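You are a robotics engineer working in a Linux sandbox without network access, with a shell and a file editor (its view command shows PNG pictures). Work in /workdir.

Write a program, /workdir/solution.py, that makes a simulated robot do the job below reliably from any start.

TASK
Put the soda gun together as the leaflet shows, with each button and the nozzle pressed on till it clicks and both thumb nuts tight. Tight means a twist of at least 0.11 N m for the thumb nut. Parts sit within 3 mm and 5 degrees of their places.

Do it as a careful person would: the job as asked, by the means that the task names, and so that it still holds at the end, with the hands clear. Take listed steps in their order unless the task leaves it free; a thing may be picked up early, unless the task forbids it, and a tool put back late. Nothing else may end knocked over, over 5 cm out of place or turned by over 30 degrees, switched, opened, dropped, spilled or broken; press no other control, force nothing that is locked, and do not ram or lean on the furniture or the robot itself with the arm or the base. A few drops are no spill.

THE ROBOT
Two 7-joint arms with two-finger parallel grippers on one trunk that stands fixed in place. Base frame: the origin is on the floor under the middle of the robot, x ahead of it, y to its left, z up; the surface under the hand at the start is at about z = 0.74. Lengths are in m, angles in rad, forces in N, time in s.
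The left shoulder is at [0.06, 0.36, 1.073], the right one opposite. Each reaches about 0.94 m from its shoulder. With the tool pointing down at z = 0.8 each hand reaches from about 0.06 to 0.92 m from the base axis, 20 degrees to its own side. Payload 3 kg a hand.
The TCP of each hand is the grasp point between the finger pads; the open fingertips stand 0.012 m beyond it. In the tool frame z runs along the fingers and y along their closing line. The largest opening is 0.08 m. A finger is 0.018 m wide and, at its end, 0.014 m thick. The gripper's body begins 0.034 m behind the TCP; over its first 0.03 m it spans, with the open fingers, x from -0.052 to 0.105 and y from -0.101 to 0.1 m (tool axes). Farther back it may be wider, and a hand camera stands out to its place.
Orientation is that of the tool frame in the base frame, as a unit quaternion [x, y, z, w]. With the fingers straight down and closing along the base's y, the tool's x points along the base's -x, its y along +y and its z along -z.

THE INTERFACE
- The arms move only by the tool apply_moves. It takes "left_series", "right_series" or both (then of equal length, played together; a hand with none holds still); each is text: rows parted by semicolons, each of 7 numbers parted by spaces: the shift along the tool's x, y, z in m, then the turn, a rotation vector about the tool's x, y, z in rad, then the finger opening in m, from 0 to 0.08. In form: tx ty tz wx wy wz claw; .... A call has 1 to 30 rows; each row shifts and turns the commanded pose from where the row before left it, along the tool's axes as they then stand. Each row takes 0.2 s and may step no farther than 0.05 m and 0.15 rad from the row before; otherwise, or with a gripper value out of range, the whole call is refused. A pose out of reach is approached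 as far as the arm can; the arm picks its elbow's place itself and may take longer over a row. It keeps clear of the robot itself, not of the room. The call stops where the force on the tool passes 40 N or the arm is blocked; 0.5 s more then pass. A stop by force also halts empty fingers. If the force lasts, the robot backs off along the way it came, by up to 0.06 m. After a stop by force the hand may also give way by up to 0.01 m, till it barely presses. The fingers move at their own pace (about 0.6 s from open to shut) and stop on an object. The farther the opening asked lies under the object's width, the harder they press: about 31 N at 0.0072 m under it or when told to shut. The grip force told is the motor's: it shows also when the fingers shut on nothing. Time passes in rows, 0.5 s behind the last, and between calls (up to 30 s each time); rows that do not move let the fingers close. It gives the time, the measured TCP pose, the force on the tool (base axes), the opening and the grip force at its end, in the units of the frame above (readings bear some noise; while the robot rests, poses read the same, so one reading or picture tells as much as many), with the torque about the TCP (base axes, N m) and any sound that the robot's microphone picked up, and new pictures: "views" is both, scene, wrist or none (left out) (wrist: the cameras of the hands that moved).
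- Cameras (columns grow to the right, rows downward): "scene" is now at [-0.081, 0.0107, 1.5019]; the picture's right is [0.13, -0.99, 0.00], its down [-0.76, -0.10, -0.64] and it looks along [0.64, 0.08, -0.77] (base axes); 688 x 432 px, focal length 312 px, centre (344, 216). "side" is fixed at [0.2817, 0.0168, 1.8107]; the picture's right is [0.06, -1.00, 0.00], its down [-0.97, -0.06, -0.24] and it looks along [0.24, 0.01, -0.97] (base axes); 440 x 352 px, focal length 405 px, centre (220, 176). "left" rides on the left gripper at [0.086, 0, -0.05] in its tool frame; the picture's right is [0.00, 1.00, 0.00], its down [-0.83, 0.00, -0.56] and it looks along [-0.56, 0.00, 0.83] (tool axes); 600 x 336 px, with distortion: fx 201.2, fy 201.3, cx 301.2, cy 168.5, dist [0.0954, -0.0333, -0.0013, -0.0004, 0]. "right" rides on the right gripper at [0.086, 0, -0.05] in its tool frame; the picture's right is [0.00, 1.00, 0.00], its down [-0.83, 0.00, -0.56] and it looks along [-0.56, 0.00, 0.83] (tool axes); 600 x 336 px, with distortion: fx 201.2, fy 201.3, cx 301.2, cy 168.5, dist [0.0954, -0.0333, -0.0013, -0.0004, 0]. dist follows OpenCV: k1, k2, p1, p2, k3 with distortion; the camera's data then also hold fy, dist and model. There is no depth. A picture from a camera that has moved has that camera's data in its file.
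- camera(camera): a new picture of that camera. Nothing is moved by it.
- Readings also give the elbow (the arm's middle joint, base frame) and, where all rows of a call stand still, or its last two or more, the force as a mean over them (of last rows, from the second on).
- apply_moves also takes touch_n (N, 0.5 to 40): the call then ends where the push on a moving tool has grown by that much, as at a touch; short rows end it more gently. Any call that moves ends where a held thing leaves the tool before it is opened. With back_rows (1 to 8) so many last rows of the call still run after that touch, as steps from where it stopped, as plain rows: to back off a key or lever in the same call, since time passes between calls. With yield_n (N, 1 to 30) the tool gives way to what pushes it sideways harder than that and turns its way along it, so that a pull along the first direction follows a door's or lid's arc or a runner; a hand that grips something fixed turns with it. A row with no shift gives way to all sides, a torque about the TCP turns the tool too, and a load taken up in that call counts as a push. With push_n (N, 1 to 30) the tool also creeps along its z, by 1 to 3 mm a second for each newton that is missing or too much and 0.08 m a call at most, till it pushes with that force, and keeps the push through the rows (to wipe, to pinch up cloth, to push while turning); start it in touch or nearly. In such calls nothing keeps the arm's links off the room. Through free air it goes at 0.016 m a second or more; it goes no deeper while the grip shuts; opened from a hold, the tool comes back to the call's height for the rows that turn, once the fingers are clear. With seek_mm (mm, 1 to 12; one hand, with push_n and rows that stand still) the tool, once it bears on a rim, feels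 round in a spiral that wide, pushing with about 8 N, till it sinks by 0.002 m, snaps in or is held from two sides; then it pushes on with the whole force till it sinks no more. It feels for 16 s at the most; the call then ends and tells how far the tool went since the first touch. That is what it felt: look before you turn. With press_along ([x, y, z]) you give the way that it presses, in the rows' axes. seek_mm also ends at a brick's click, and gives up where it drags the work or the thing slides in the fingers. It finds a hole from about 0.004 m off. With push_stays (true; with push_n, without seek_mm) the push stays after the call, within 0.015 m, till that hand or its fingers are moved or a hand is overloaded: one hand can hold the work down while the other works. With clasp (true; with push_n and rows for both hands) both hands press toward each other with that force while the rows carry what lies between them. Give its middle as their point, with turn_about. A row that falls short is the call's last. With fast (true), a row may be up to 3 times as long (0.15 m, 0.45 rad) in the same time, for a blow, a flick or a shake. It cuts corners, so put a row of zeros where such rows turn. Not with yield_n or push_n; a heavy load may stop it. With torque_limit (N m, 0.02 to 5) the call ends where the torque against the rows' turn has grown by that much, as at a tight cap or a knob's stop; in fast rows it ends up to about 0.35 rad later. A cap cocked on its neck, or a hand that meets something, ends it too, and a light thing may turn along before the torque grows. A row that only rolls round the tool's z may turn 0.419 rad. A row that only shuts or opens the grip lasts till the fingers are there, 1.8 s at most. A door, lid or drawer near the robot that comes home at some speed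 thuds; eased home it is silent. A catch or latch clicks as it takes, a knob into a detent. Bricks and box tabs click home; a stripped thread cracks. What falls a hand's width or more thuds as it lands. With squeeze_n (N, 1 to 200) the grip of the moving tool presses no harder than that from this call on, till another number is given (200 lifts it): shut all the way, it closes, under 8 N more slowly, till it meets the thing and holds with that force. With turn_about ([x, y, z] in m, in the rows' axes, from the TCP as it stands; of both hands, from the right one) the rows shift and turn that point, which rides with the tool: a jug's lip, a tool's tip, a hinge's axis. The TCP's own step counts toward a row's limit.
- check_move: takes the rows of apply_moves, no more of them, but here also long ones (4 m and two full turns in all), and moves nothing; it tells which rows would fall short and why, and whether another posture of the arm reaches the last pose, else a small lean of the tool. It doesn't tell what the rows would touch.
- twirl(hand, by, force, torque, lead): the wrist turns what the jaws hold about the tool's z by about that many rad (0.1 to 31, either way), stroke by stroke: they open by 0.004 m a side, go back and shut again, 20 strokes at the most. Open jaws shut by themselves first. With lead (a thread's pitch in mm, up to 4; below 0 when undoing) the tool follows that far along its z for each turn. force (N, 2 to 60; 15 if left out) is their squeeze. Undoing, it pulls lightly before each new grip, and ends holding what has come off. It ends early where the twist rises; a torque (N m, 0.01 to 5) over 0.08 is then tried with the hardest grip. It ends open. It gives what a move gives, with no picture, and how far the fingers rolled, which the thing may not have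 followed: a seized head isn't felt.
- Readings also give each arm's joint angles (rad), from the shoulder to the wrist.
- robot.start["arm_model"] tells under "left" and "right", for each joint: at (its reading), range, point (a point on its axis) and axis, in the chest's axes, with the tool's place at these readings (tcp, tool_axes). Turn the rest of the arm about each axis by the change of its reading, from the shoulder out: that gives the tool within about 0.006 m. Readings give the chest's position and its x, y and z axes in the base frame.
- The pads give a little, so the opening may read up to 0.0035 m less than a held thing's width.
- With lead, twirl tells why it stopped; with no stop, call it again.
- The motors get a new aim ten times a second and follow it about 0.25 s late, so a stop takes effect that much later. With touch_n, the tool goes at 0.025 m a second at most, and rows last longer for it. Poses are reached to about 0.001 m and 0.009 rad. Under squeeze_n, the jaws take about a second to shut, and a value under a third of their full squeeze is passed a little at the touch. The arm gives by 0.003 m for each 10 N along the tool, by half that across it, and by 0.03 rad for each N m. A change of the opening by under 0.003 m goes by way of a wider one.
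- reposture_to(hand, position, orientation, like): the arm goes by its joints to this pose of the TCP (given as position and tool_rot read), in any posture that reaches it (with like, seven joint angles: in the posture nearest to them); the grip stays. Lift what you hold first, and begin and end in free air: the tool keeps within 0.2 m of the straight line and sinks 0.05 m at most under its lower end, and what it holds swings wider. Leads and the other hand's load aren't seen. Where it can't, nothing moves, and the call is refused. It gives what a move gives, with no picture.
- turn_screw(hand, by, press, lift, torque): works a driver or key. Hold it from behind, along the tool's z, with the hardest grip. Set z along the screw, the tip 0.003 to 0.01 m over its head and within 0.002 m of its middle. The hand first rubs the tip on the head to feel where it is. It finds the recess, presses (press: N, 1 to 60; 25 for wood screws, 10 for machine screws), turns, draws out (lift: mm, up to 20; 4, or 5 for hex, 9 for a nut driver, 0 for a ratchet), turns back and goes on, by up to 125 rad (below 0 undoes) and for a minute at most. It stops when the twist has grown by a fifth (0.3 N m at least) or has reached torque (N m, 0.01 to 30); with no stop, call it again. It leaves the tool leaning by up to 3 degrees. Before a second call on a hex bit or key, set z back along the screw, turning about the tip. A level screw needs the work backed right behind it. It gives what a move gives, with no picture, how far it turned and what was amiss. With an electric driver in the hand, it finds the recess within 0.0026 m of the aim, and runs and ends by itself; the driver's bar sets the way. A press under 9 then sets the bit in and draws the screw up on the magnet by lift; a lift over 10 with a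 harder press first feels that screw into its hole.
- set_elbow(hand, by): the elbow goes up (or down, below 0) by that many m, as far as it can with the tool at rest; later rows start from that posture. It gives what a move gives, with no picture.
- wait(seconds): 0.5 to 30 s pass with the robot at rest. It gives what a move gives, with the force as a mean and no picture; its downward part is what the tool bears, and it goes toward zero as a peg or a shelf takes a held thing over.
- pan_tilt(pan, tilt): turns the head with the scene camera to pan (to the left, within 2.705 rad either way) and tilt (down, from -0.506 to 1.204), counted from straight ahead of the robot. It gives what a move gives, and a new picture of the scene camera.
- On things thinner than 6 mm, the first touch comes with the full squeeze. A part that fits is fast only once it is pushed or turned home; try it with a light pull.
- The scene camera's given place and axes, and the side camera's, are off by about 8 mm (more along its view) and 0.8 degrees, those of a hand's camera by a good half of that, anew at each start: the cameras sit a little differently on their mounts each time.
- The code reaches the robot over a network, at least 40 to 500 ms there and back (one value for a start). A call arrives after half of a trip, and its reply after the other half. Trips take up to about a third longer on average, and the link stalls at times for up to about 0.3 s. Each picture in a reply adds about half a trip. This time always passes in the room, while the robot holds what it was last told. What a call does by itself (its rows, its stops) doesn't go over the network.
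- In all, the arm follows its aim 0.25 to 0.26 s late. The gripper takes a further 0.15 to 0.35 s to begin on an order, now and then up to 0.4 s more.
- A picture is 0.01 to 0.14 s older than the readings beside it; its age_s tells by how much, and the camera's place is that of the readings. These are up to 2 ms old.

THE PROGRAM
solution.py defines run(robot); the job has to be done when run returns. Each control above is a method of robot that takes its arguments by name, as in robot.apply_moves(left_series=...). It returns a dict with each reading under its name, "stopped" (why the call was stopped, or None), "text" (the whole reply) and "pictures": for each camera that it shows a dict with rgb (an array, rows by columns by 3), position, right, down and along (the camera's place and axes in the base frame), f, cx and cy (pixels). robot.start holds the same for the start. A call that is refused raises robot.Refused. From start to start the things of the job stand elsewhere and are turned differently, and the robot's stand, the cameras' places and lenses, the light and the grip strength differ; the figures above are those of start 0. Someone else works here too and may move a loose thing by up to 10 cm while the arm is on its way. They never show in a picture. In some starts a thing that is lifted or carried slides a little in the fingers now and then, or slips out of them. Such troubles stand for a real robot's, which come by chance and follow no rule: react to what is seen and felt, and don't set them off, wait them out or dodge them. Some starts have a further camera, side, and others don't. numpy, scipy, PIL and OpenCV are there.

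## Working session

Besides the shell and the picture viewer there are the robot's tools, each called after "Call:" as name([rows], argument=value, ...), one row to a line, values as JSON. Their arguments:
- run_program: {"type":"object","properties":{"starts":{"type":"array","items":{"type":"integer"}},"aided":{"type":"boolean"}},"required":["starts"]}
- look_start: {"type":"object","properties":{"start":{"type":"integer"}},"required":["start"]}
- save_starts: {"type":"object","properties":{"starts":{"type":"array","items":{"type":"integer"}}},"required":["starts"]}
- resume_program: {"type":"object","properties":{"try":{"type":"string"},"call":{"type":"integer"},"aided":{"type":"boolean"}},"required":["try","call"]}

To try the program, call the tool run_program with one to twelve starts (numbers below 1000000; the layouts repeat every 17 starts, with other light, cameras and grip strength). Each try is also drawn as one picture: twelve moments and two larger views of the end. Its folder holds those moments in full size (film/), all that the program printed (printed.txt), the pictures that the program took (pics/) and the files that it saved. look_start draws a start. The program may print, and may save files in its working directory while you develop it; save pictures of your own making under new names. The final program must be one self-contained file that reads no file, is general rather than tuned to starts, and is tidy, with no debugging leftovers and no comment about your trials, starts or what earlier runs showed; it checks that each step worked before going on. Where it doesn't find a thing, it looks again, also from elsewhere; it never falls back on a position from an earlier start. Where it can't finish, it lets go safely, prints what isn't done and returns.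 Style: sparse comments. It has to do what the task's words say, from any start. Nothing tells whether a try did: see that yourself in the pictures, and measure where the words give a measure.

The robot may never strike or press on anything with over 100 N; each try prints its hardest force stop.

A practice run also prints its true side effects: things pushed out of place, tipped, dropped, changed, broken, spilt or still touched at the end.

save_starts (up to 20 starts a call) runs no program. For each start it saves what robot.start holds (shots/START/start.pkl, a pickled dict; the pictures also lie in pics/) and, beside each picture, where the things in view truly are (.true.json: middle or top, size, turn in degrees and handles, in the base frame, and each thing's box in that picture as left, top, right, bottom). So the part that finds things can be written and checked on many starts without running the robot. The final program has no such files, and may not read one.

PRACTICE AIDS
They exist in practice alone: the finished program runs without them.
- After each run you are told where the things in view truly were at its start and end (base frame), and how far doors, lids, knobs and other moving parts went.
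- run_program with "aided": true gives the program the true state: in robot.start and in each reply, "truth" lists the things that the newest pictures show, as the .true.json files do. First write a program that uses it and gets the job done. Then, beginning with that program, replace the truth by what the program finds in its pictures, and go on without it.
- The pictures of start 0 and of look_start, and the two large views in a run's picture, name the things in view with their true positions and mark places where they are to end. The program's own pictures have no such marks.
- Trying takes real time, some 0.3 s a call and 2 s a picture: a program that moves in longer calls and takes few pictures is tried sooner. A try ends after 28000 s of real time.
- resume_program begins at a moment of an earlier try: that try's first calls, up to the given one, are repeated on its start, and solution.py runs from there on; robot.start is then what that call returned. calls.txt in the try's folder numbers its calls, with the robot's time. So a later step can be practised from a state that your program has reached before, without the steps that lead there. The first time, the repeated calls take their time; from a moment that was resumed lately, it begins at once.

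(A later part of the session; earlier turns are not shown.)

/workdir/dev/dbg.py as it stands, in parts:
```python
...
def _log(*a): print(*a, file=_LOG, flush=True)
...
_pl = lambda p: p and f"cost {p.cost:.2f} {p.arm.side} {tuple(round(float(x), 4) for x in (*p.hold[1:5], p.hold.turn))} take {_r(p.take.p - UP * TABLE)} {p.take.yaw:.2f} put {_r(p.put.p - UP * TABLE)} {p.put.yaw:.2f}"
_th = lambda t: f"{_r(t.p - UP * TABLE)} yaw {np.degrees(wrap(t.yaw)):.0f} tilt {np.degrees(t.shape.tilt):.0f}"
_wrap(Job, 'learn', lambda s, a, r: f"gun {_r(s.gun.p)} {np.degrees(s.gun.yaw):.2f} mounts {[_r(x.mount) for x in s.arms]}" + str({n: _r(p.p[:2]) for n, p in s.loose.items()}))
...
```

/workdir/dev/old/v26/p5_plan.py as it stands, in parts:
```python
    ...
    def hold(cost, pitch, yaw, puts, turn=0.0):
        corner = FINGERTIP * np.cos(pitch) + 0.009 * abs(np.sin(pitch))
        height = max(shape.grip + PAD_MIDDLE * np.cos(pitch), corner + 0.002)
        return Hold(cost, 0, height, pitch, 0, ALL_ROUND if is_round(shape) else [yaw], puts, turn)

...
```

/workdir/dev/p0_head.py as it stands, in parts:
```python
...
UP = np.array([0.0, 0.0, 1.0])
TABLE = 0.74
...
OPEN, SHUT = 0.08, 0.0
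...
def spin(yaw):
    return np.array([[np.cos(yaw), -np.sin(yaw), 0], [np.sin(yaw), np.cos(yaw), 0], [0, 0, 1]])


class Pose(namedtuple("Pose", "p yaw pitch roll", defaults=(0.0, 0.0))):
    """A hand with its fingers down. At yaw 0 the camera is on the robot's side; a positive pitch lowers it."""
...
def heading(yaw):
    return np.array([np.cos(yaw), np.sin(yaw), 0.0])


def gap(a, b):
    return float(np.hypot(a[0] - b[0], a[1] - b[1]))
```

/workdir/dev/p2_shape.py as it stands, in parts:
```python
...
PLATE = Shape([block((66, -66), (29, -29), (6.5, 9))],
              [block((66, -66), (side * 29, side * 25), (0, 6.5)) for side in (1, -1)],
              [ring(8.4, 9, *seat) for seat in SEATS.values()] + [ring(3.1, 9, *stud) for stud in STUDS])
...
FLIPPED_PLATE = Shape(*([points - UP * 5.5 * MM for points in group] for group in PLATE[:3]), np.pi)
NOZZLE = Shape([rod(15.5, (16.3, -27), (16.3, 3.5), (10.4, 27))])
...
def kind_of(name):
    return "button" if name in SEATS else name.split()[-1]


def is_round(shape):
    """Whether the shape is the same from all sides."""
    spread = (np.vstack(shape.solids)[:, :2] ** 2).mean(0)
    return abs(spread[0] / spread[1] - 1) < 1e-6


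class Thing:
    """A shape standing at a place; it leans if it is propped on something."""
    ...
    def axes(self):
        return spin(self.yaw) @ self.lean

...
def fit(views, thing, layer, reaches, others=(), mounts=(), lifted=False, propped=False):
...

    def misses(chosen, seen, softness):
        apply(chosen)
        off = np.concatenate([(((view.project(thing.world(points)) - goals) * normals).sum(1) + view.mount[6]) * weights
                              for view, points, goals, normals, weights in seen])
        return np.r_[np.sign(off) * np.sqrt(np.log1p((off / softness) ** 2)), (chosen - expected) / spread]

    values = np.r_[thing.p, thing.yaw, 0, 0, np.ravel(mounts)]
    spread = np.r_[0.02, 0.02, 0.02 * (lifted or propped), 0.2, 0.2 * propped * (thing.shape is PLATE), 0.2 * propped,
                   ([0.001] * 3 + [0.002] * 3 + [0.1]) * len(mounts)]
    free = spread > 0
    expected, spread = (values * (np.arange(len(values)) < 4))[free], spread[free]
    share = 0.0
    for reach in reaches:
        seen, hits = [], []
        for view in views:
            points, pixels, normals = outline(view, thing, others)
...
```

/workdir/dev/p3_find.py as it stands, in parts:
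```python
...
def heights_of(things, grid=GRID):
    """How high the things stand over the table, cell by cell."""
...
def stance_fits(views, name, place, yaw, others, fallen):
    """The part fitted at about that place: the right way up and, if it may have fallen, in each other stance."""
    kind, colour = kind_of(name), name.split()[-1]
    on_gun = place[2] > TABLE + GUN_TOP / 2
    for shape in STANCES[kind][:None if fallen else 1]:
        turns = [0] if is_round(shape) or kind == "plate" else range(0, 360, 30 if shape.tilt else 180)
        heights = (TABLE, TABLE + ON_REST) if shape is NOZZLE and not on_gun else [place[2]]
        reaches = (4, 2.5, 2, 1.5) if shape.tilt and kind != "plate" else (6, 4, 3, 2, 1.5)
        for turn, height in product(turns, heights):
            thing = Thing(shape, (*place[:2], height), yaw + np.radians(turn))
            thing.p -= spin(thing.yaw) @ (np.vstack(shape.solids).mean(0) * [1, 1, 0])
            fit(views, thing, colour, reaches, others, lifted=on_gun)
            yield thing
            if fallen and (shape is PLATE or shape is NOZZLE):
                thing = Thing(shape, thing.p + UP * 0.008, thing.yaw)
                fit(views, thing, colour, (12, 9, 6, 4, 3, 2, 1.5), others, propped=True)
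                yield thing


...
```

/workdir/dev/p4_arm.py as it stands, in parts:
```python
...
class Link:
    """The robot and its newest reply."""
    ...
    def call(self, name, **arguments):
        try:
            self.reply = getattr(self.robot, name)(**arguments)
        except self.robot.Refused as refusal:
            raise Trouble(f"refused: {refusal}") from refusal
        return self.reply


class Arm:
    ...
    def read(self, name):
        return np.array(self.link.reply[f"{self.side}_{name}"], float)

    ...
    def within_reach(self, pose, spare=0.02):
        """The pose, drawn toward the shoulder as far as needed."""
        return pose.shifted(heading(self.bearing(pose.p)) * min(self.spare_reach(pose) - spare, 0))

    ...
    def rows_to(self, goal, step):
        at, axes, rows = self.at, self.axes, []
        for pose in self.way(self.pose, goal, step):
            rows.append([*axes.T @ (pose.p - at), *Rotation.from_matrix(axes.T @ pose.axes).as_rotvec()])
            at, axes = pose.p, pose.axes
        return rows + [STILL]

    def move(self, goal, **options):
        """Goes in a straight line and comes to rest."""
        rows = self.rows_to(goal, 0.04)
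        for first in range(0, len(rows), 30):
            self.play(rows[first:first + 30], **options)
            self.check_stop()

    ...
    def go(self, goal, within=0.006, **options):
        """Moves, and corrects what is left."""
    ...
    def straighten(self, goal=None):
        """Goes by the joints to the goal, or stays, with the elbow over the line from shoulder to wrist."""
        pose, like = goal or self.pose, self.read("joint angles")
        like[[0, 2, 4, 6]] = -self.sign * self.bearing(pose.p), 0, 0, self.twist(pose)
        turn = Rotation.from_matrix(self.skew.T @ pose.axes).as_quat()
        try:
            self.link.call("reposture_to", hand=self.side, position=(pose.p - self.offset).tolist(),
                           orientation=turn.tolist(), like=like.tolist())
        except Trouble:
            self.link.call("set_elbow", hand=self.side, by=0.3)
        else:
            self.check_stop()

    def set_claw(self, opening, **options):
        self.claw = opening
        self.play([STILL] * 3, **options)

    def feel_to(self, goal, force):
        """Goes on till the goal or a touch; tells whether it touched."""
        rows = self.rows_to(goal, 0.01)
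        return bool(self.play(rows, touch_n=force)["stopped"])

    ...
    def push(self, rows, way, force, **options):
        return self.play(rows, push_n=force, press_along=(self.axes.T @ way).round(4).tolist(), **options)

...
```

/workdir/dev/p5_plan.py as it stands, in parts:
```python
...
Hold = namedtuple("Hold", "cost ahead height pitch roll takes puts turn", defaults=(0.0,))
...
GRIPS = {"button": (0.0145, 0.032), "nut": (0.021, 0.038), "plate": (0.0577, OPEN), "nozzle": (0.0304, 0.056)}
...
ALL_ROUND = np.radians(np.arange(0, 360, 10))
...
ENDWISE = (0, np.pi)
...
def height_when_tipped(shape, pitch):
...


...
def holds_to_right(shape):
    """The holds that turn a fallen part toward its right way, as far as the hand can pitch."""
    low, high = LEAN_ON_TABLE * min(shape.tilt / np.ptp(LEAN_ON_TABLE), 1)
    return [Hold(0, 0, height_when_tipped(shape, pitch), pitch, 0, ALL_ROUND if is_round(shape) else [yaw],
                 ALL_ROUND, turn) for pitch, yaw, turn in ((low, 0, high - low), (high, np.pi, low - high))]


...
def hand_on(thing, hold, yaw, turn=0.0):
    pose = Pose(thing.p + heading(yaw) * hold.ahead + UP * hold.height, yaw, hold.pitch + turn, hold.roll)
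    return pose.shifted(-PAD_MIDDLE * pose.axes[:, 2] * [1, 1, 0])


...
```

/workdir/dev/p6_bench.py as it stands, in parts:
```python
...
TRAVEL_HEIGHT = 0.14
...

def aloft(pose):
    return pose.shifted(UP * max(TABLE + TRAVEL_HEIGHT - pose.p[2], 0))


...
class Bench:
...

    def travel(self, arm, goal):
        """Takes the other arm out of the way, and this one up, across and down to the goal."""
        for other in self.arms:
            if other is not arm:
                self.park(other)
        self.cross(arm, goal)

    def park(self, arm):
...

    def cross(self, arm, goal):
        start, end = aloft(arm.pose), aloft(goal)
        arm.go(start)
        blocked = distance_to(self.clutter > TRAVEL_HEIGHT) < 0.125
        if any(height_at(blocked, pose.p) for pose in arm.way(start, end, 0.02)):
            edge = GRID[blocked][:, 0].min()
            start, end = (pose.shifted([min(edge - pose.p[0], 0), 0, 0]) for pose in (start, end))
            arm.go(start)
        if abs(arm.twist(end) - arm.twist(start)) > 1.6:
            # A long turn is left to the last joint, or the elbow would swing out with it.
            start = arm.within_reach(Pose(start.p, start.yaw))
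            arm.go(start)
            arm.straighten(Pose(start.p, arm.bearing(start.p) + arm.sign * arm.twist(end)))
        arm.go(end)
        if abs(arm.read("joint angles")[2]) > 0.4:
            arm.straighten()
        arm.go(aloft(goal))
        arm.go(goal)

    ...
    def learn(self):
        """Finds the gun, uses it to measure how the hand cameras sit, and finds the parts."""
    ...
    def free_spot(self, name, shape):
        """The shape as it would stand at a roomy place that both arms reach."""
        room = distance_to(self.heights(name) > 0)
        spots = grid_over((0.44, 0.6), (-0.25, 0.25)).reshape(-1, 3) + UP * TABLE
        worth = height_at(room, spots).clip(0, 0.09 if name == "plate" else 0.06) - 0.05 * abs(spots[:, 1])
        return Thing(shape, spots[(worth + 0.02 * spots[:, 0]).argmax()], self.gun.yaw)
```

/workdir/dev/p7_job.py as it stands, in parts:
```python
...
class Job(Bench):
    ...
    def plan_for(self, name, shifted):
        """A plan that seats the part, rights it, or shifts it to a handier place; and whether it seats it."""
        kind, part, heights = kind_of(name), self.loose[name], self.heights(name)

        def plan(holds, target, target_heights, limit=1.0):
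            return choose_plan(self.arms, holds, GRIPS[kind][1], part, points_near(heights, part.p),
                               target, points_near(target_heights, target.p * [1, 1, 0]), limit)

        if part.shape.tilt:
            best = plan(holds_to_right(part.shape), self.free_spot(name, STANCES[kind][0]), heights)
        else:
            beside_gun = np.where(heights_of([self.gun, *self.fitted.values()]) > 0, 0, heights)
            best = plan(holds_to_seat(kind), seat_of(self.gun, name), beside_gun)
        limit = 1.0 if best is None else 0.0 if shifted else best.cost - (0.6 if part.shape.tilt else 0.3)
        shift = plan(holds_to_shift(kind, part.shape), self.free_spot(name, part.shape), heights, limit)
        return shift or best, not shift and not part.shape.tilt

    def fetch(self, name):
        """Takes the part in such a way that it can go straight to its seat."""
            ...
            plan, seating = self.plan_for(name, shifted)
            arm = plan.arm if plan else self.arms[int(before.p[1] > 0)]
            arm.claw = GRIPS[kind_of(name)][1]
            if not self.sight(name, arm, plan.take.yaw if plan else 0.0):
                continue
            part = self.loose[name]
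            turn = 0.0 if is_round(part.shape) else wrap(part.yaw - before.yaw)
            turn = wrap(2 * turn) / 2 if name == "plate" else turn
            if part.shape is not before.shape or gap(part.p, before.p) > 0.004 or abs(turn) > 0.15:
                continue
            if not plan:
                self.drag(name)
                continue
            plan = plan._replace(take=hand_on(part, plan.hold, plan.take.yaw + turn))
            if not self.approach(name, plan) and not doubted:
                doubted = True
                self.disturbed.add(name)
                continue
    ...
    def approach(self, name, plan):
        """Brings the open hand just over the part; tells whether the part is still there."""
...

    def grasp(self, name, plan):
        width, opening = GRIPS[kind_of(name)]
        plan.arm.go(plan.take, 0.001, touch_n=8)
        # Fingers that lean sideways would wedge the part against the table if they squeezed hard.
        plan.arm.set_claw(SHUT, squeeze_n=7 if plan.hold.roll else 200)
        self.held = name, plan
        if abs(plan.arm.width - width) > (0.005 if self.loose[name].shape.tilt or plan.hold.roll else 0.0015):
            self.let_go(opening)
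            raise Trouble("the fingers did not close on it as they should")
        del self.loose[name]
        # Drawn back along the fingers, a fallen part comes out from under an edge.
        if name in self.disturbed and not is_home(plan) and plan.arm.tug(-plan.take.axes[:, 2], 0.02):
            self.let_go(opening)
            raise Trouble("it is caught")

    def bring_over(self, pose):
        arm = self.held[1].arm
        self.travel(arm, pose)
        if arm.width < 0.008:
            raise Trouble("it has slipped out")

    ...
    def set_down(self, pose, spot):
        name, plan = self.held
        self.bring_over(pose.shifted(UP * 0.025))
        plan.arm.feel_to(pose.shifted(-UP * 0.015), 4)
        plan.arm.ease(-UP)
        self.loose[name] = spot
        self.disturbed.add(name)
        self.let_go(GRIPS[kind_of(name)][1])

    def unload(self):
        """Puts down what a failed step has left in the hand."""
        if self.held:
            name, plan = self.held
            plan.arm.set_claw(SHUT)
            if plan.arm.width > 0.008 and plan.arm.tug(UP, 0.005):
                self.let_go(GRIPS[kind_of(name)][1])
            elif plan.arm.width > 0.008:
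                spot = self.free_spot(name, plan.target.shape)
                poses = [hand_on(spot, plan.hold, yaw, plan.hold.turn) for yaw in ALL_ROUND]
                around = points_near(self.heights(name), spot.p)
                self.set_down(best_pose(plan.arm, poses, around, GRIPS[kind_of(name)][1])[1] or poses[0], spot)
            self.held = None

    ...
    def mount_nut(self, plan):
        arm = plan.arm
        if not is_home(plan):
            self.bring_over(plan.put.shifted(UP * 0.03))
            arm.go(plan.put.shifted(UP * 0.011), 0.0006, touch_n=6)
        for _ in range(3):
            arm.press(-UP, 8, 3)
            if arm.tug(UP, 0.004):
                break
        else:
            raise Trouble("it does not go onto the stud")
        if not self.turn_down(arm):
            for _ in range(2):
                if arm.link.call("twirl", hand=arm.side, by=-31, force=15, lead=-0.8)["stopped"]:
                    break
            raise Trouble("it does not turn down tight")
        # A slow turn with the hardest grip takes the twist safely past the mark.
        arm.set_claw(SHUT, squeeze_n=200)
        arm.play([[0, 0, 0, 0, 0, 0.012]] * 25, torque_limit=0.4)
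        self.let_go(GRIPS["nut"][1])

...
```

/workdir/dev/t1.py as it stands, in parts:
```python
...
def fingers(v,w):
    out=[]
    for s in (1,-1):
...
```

View /workdir/start0/pics/000_scene.png

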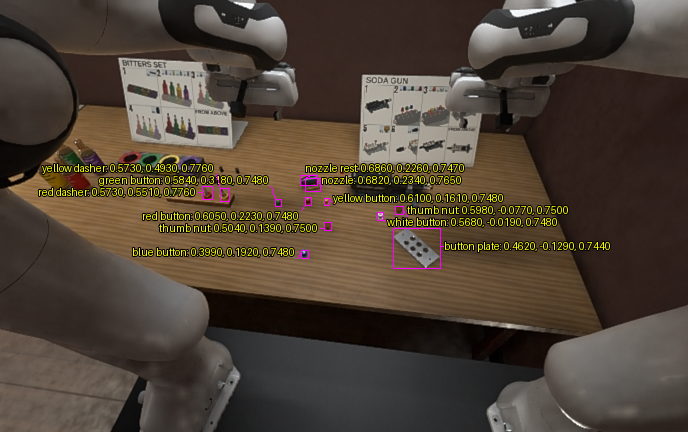

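```bash
cd /workdir/dev; python3 - <<'E'
def sub(p, *pairs):
    s=open(p).read()
    for a,b in pairs:
        assert s.count(a)==1,(p,a,s.count(a))
        s=s.replace(a,b)
    open(p,'w').write(s)
sub('p2_shape.py',("0.2, 0.2 * propped * (thing.shape is PLATE), 0.2 * propped,","0.2, [0.2 * propped] * 2,"))
sub('p3_find.py',("""            if fallen and (shape is PLATE or shape is NOZZLE):
""","""            if fallen and shape is PLATE:
"""))
sub('p4_arm.py',
("""        rows = self.rows_to(goal, 0.04)
""","""        rows = self.rows_to(goal, 0.025 if self.claw == SHUT else 0.04)
"""),
("""        pose, like = goal or self.pose, self.read("joint angles")
        like[[0, 2, 4, 6]]""","""        like = self.read("joint angles")
        dip = UP * 0.07 * like[2] ** 2
        pose = (goal or self.pose).shifted(dip)
        if dip[2] > 0.004:
            self.move(self.pose.shifted(dip))
        like[[0, 2, 4, 6]]"""))
sub('p5_plan.py',
("""    return [Hold(0, 0, height_when_tipped(shape, pitch), pitch, 0, ALL_ROUND if is_round(shape) else [yaw],
                 ALL_ROUND, turn) for pitch, yaw, turn in ((low, 0, high - low), (high, np.pi, low - high))]
""","""    end = 0.045 * (shape is FLIPPED_PLATE)
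    return [Hold(0, end * np.sign(turn), height_when_tipped(shape, pitch), pitch, 0,
                 ALL_ROUND if is_round(shape) else ENDWISE if end else [yaw], ALL_ROUND, turn)
            for pitch, yaw, turn in ((low, 0, high - low), (high, np.pi, low - high))]
"""),
("""    pose = Pose(thing.p + heading(yaw) * hold.ahead + UP * hold.height, yaw, hold.pitch + turn, hold.roll)
""","""    foot = thing.p + heading(yaw) * hold.ahead
    if thing.propped:
        along, across, _ = thing.axes[:, 2] @ spin(yaw)
        foot[2] = max(foot[2] - along * hold.ahead - abs(across) * GRIPS["plate"][0] / 2, TABLE)
    pose = Pose(foot + UP * hold.height, yaw, hold.pitch + turn, hold.roll)
"""))
sub('p6_bench.py',
("""def aloft(pose):
    return pose.shifted(UP * max(TABLE + TRAVEL_HEIGHT - pose.p[2], 0))
""","""def aloft(pose, height=TRAVEL_HEIGHT):
    return pose.shifted(UP * max(TABLE + height - pose.p[2], 0))
"""),
("""    def travel(self, arm, goal):""","""    def travel(self, arm, goal, height=TRAVEL_HEIGHT):"""),
("""        self.cross(arm, goal)
""","""        self.cross(arm, goal, height)
"""),
("""    def cross(self, arm, goal):
        start, end = aloft(arm.pose), aloft(goal)
        arm.go(start)
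""","""    def cross(self, arm, goal, height=TRAVEL_HEIGHT):
        if arm.read("joint angles")[3] < 0.2:
            # An elbow that has gone past straight comes back only by the joints.
            arm.move(aloft(arm.pose))
            arm.straighten(arm.within_reach(arm.pose, 0.06))
        start, end = aloft(arm.pose, height), aloft(goal, height)
        arm.go(start)
"""),
("""        arm.go(aloft(goal))
""","""        arm.go(aloft(goal, height))
"""),
(""".clip(0, 0.09 if name == "plate" else 0.06) -""",""".clip(0, 0.12) -"""))
sub('p7_job.py',
("""        if part.shape.tilt:
            best = plan(""","""        if part.propped:
            best = None
        elif part.shape.tilt:
            best = plan("""),
("""            if part.shape is not before.shape or gap(part.p, before.p) > 0.004 or abs(turn) > 0.15:
""","""            if (part.shape is not before.shape or part.propped != before.propped
                    or gap(part.p, before.p) > 0.004 or abs(turn) > 0.15):
"""),
("""        width, opening = GRIPS[kind_of(name)]
""","""        part, (width, opening) = self.loose[name], GRIPS[kind_of(name)]
"""),
("""        if abs(plan.arm.width - width) > (0.005 if self.loose[name].shape.tilt or plan.hold.roll else 0.0015):
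""","""        askew = part.shape.tilt or part.propped or plan.hold.roll
        if not (0.008 < plan.arm.width < opening - 0.004 if askew else abs(plan.arm.width - width) < 0.0015):
"""),
("""        arm = self.held[1].arm
        self.travel(arm, pose)
        if arm.width < 0.008:
""","""        \"\"\"Carries the held part, no higher than it must go to clear the gun.\"\"\"
        name, plan = self.held
        length = abs(plan.hold.ahead) + np.vstack(plan.target.shape.solids)[:, 0].max()
        hang = plan.hold.height + length * min(abs(plan.hold.pitch) + abs(plan.hold.turn), 1)
        self.travel(plan.arm, pose, self.heights_of_gun().max() + hang + (0.035 if name in self.disturbed else 0.015))
        if plan.arm.width < 0.008:
"""),
("""np.where(heights_of([self.gun, *self.fitted.values()]) > 0, 0, heights)""","""np.where(self.heights_of_gun() > 0, 0, heights)"""),
("""        self.bring_over(pose.shifted(UP * 0.025))
        plan.arm.feel_to(pose""","""        if name == "plate" and plan.hold.turn:
            pose = self.turn_over(pose)
        else:
            self.bring_over(pose.shifted(UP * 0.035))
        plan.arm.feel_to(pose"""),
("""    def unload(self):
""","""    def turn_over(self, pose):
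        \"\"\"Stands the plate on its end and goes over it, so that it swivels in the fingers. Gives the pose below.\"\"\"
        plan = self.held[1]
        arm, across = plan.arm, -heading(pose.yaw) * np.sign(plan.hold.turn) * 0.1
        self.bring_over(pose.shifted(UP * 0.125))
        arm.feel_to(pose.shifted(UP * 0.05), 3)
        arm.set_claw(SHUT, squeeze_n=7)
        arm.push(arm.rows_to(arm.pose.shifted(across), 0.004), -UP, 4)
        return pose.shifted(across)

    def unload(self):
"""),
("""            for _ in range(2):
                if arm.link.call("twirl\"""","""            for _ in range(4):
                if arm.link.call("twirl\""""))
sub('p6_bench.py',("""    def travel(self, arm""","""    def heights_of_gun(self):
        return heights_of([self.gun, *self.fitted.values()])

    def travel(self, arm"""))
E
cat > e18.py <<'E'


# harness: turn the plate over twice
def _assemble(self):
    self.learn()
    name = "plate"
    for k in range(2):
        try:
            if k == 0:
                part = self.loose[name]
                self.loose[name] = Thing(FLIPPED_PLATE, part.p, part.yaw)
                for shifted in (False, True):
                    plan, _ = self.plan_for(name, shifted)
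                    plan.arm.claw = OPEN
                    self.approach(name, plan); self.grasp(name, plan); self.set_down(plan.put, plan.target)
                    if plan.hold.turn: break
            else:
                self.vacant = []
                plan = self.fetch(name)
                _log('fetched'); self.unload()
        except Trouble as trouble:
            _log('!! attempt', trouble); print(trouble); self.unload()
Job.assemble = _assemble
_call2 = Link.call
def _c(self, name, **a):
    if name == 'apply_moves' and (a.get('touch_n') in (3, 4) or 'push_n' in a or a.get('squeeze_n') == 7): a['views'] = 'wrist'
    r = _call2(self, name, **a)
    for t in r.get('truth') or []:
        if 'plate' in t['name'] and r.get('pictures'): _log('   plate', t['centre'], 'tilt', t['tilt'], 'yaw', t['yaw'])
    return r
Link.call = _c
E
sed -i 's/yaw {np.degrees(wrap(t.yaw)):.0f} tilt {np.degrees(t.shape.tilt):.0f}"/yaw {np.degrees(wrap(t.yaw)):.0f} {"propped " * t.propped if False else ""}tilt {np.degrees(t.shape.tilt) + 1000 * t.propped:.0f}"/' dbg.py; sed -i 's/{"propped " \* t.propped if False else ""}//' dbg.py; grep -n "_th =" dbg.py; sh build.sh dbg e18.py; python3 t12.py 2>&1 | tail -22 | cut -c1-200
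```

```text
44:_th = lambda t: f"{_r(t.p - UP * TABLE)} yaw {np.degrees(wrap(t.yaw)):.0f} tilt {np.degrees(t.shape.tilt) + 1000 * t.propped:.0f}"
1390 solution.py
17 noz0.36l(0.4,0)  1.6
18 red0.47l(0.3,0) gre0.50r(0.1,0) whi>0.05l(0.0,0) whi0.32r(0.0,0) ora>0.13l(0.1,0) ora0.32r(0.0,0) noz0.42l(0.4,0)  2.7
19 gre0.51l(-0.2,0) noz0.35l(0.4,0)  2.2
20 fro>0.10r(0.0,0) fro0.13l(0.0,0) rea>0.11l(0.0,0) rea0.29r(0.0,0)  2.2
21 blu>0.05l(0.0,0) blu0.45l(0.3,0) fro>0.35r(0.3,0) fro0.15r(0.0,0) noz0.40l(0.4,0)  3.6
22 ora0.40r(0.1,0) noz0.37l(0.4,0)  1.7
23 ora0.45l(0.0,0) noz0.44l(0.4,0)  2.0
24 noz0.43l(0.4,0)  1.5
25 rea>0.64r(-0.6,0) rea0.12r(0.0,0) noz0.41l(0.4,0)  6.7
26 blu>0.70l(-0.7,0) blu0.30r(0.0,0) noz0.44l(0.4,0)  5.2
27 noz0.42l(0.4,0)  1.6
28 fro0.40l(0.0,0) rea0.41r(0.0,0) noz0.37l(0.4,0)  1.5
29 noz0.48l(0.4,0)  1.6
30 yel0.73r(-0.2,0) rea>0.79r(0.4,0) rea0.10r(0.0,0) noz0.42l(0.4,0)  8.9
31 noz0.36l(0.4,0)  1.7
32 noz0.41l(0.4,0)  1.7
33 ora>0.50l(0.1,-0.2) ora0.22l(0.0,0) noz0.41l(0.4,0)  5.0
```

Call:
run_program(starts=[17,20,23,30], aided=true)

```text
start 17: the program ran to its end; ended at 305 s after 153 calls; force stops 1, the hardest at 40 N; side effects: none; picture: runs/029_start17/film.png
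truly, at the start (base frame, m): button plate middle [0.462, -0.129, 0.744], turned 44.0 degrees; red button middle [0.605, 0.223, 0.748], turned -165.0 degrees; green button middle [0.584, 0.318, 0.748], turned -169.0 degrees; blue button middle [0.399, 0.192, 0.748], turned -44.0 degrees; yellow button middle [0.61, 0.161, 0.748], turned 143.0 degrees; white button middle [0.568, -0.019, 0.748], turned -17.0 degrees; orange button middle [0.761, 0.128, 0.748], turned 58.0 degrees; thumb nut middle [0.504, 0.139, 0.75], turned 176.0 degrees; thumb nut middle [0.598, -0.077, 0.75], turned 75.0 degrees; nozzle middle [0.682, 0.234, 0.765], turned -167.0 degrees; nozzle rest middle [0.686, 0.226, 0.747], turned -69.0 degrees; yellow dasher middle [0.573, 0.493, 0.776], turned 90.0 degrees; dust cap middle [0.658, 0.505, 0.75], turned 90.0 degrees; red dasher middle [0.573, 0.551, 0.776], turned 90.0 degrees; leaflet middle [0.932, -0.13, 0.873], turned -86.0 degrees; dust cap middle [0.718, 0.505, 0.75], turned 90.0 degrees
truly, at the end (base frame, m): button plate middle [0.441, 0.005, 0.744], turned 120.0 degrees; red button middle [0.605, 0.223, 0.748], turned -165.0 degrees; green button middle [0.584, 0.318, 0.748], turned -169.0 degrees; blue button middle [0.399, 0.192, 0.748], turned -44.0 degrees; yellow button middle [0.61, 0.161, 0.748], turned 143.0 degrees; white button middle [0.568, -0.019, 0.748], turned -17.0 degrees; orange button middle [0.761, 0.128, 0.748], turned 58.0 degrees; thumb nut middle [0.504, 0.139, 0.75], turned 176.0 degrees; thumb nut middle [0.598, -0.077, 0.75], turned 75.0 degrees; nozzle middle [0.682, 0.234, 0.765], turned -167.0 degrees; yellow dasher middle [0.573, 0.493, 0.776], turned 90.0 degrees
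Not done: red, green, blue, yellow, white, orange, plate, front nut, rear nut, nozzle
gun [682.2, 20.1] 90.0 cpu 24

start 20: the program ran to its end; ended at 366 s after 159 calls; force stops 0; side effects: none; picture: runs/029_start20/film.png
truly, at the start (base frame, m): button plate middle [0.577, -0.021, 0.744], turned -23.0 degrees; red button middle [0.848, 0.22, 0.748], turned 34.0 degrees; green button middle [0.576, 0.141, 0.748], turned -97.0 degrees; blue button middle [0.692, 0.071, 0.748], turned 176.0 degrees; yellow button middle [0.669, 0.286, 0.748], turned -98.0 degrees; white button middle [0.853, 0.344, 0.748], turned -116.0 degrees; orange button middle [0.733, 0.154, 0.748], turned -53.0 degrees; thumb nut middle [0.683, 0.154, 0.75], turned -160.0 degrees; thumb nut middle [0.614, -0.304, 0.75], turned 64.0 degrees; nozzle middle [0.761, 0.242, 0.765], turned -164.0 degrees; nozzle rest middle [0.765, 0.234, 0.747], turned -67.0 degrees; yellow dasher middle [0.673, 0.493, 0.776], turned 90.0 degrees
truly, at the end (base frame, m): button plate middle [0.586, 0.001, 0.744], turned 131.0 degrees; red button middle [0.848, 0.22, 0.748], turned 34.0 degrees; green button middle [0.576, 0.141, 0.748], turned -97.0 degrees; blue button middle [0.692, 0.071, 0.748], turned 176.0 degrees; yellow button middle [0.669, 0.286, 0.748], turned -98.0 degrees; white button middle [0.853, 0.344, 0.748], turned -116.0 degrees; orange button middle [0.733, 0.154, 0.748], turned -53.0 degrees; thumb nut middle [0.683, 0.154, 0.75], turned -160.0 degrees; thumb nut middle [0.614, -0.304, 0.75], turned 64.0 degrees; nozzle middle [0.761, 0.242, 0.765], turned -164.0 degrees
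Not done: red, green, blue, yellow, white, orange, plate, front nut, rear nut, nozzle
gun [782.7, 20.5] 90.1 cpu 24

start 23: the program ran to its end; ended at 314 s after 156 calls; force stops 1, the hardest at 40 N; side effects: none; picture: runs/029_start23/film.png
truly, at the start (base frame, m): button plate middle [0.453, -0.31, 0.744], turned -70.0 degrees; red button middle [0.357, 0.183, 0.748], turned -78.0 degrees; green button middle [0.708, 0.17, 0.748], turned -11.0 degrees; blue button middle [0.448, 0.105, 0.748], turned -133.0 degrees; yellow button middle [0.534, 0.097, 0.748], turned -24.0 degrees; white button middle [0.503, 0.197, 0.748], turned 42.0 degrees; orange button middle [0.721, 0.005, 0.748], turned -81.0 degrees; thumb nut middle [0.42, -0.186, 0.75], turned -70.0 degrees; thumb nut middle [0.349, 0.006, 0.75], turned -18.0 degrees; nozzle middle [0.639, 0.111, 0.765], turned 141.0 degrees; nozzle rest middle [0.635, 0.103, 0.747], turned -121.0 degrees; yellow dasher middle [0.523, 0.443, 0.776], turned 90.0 degrees; leaflet middle [0.88, -0.01, 0.873], turned -91.0 degrees; dust cap middle [0.608, 0.455, 0.75], turned 90.0 degrees; dust cap middle [0.668, 0.455, 0.75], turned 90.0 degrees
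truly, at the end (base frame, m): button plate middle [0.465, -0.051, 0.744], turned -130.0 degrees; red button middle [0.357, 0.183, 0.748], turned -78.0 degrees; green button middle [0.708, 0.17, 0.748], turned -11.0 degrees; blue button middle [0.448, 0.105, 0.748], turned -133.0 degrees; yellow button middle [0.534, 0.097, 0.748], turned -24.0 degrees; white button middle [0.503, 0.197, 0.748], turned 42.0 degrees; orange button middle [0.721, 0.005, 0.748], turned -81.0 degrees; thumb nut middle [0.42, -0.186, 0.75], turned -70.0 degrees; thumb nut middle [0.349, 0.006, 0.75], turned -18.0 degrees; nozzle middle [0.639, 0.111, 0.765], turned 141.0 degrees; yellow dasher middle [0.523, 0.443, 0.776], turned 90.0 degrees; red dasher middle [0.523, 0.501, 0.776], turned 90.0 degrees; purple dasher middle [0.523, 0.559, 0.776], turned 90.0 degrees; drying block middle [0.523, 0.53, 0.75], turned -90.0 degrees
Not done: red, green, blue, yellow, white, orange, plate, front nut, rear nut, nozzle
gun [633.1, -30.3] 89.94 cpu 26

start 30: the program ran to its end; ended at 219 s after 113 calls; force stops 0; side effects: none; picture: runs/029_start30/film.png
truly, at the start (base frame, m): button plate middle [0.515, -0.248, 0.744], turned -59.0 degrees; red button middle [0.41, 0.044, 0.748], turned -38.0 degrees; green button middle [0.506, 0.045, 0.748], turned 91.0 degrees; blue button middle [0.484, -0.068, 0.748], turned 30.0 degrees; yellow button middle [0.807, -0.035, 0.748], turned -18.0 degrees; white button middle [0.745, 0.052, 0.748], turned 123.0 degrees; thumb nut middle [0.689, -0.078, 0.75], turned 139.0 degrees; thumb nut middle [0.658, 0.033, 0.75], turned 40.0 degrees; nozzle middle [0.765, 0.124, 0.765], turned -167.0 degrees; nozzle rest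 middle [0.768, 0.115, 0.747], turned -69.0 degrees; yellow dasher middle [0.623, 0.343, 0.776], turned 90.0 degrees; dust cap middle [0.708, 0.355, 0.75], turned 90.0 degrees; red dasher middle [0.623, 0.401, 0.776], turned 90.0 degrees; dust cap middle [0.768, 0.355, 0.75], turned 90.0 degrees; dust cap middle [0.708, 0.415, 0.75], turned 90.0 degrees; drying block middle [0.623, 0.43, 0.75], turned -90.0 degrees
truly, at the end (base frame, m): button plate middle [0.503, -0.255, 0.744], turned -43.0 degrees; red button middle [0.41, 0.044, 0.748], turned -38.0 degrees; green button middle [0.506, 0.045, 0.748], turned 91.0 degrees; blue button middle [0.484, -0.068, 0.748], turned 30.0 degrees; yellow button middle [0.807, -0.035, 0.748], turned -18.0 degrees; white button middle [0.745, 0.052, 0.748], turned 123.0 degrees; orange button middle [0.799, -0.174, 0.748], turned 100.0 degrees; thumb nut middle [0.689, -0.078, 0.75], turned 139.0 degrees; thumb nut middle [0.658, 0.033, 0.75], turned 40.0 degrees; nozzle middle [0.765, 0.124, 0.765], turned -167.0 degrees; red dasher middle [0.623, 0.401, 0.776], turned 90.0 degrees; yellow dasher middle [0.623, 0.343, 0.776], turned 90.0 degrees
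the right arm was stopped: stopped in row 10 (right hand): the held thing left the tool; the commanded pose is now the measured one
the right arm was stopped: stopped in row 5 (right hand): the held thing left the tool; the commanded pose is now the measured one
Not done: red, green, blue, yellow, white, orange, plate, front nut, rear nut, nozzle
gun [732.7, -130.2] 89.97 cpu 24
```

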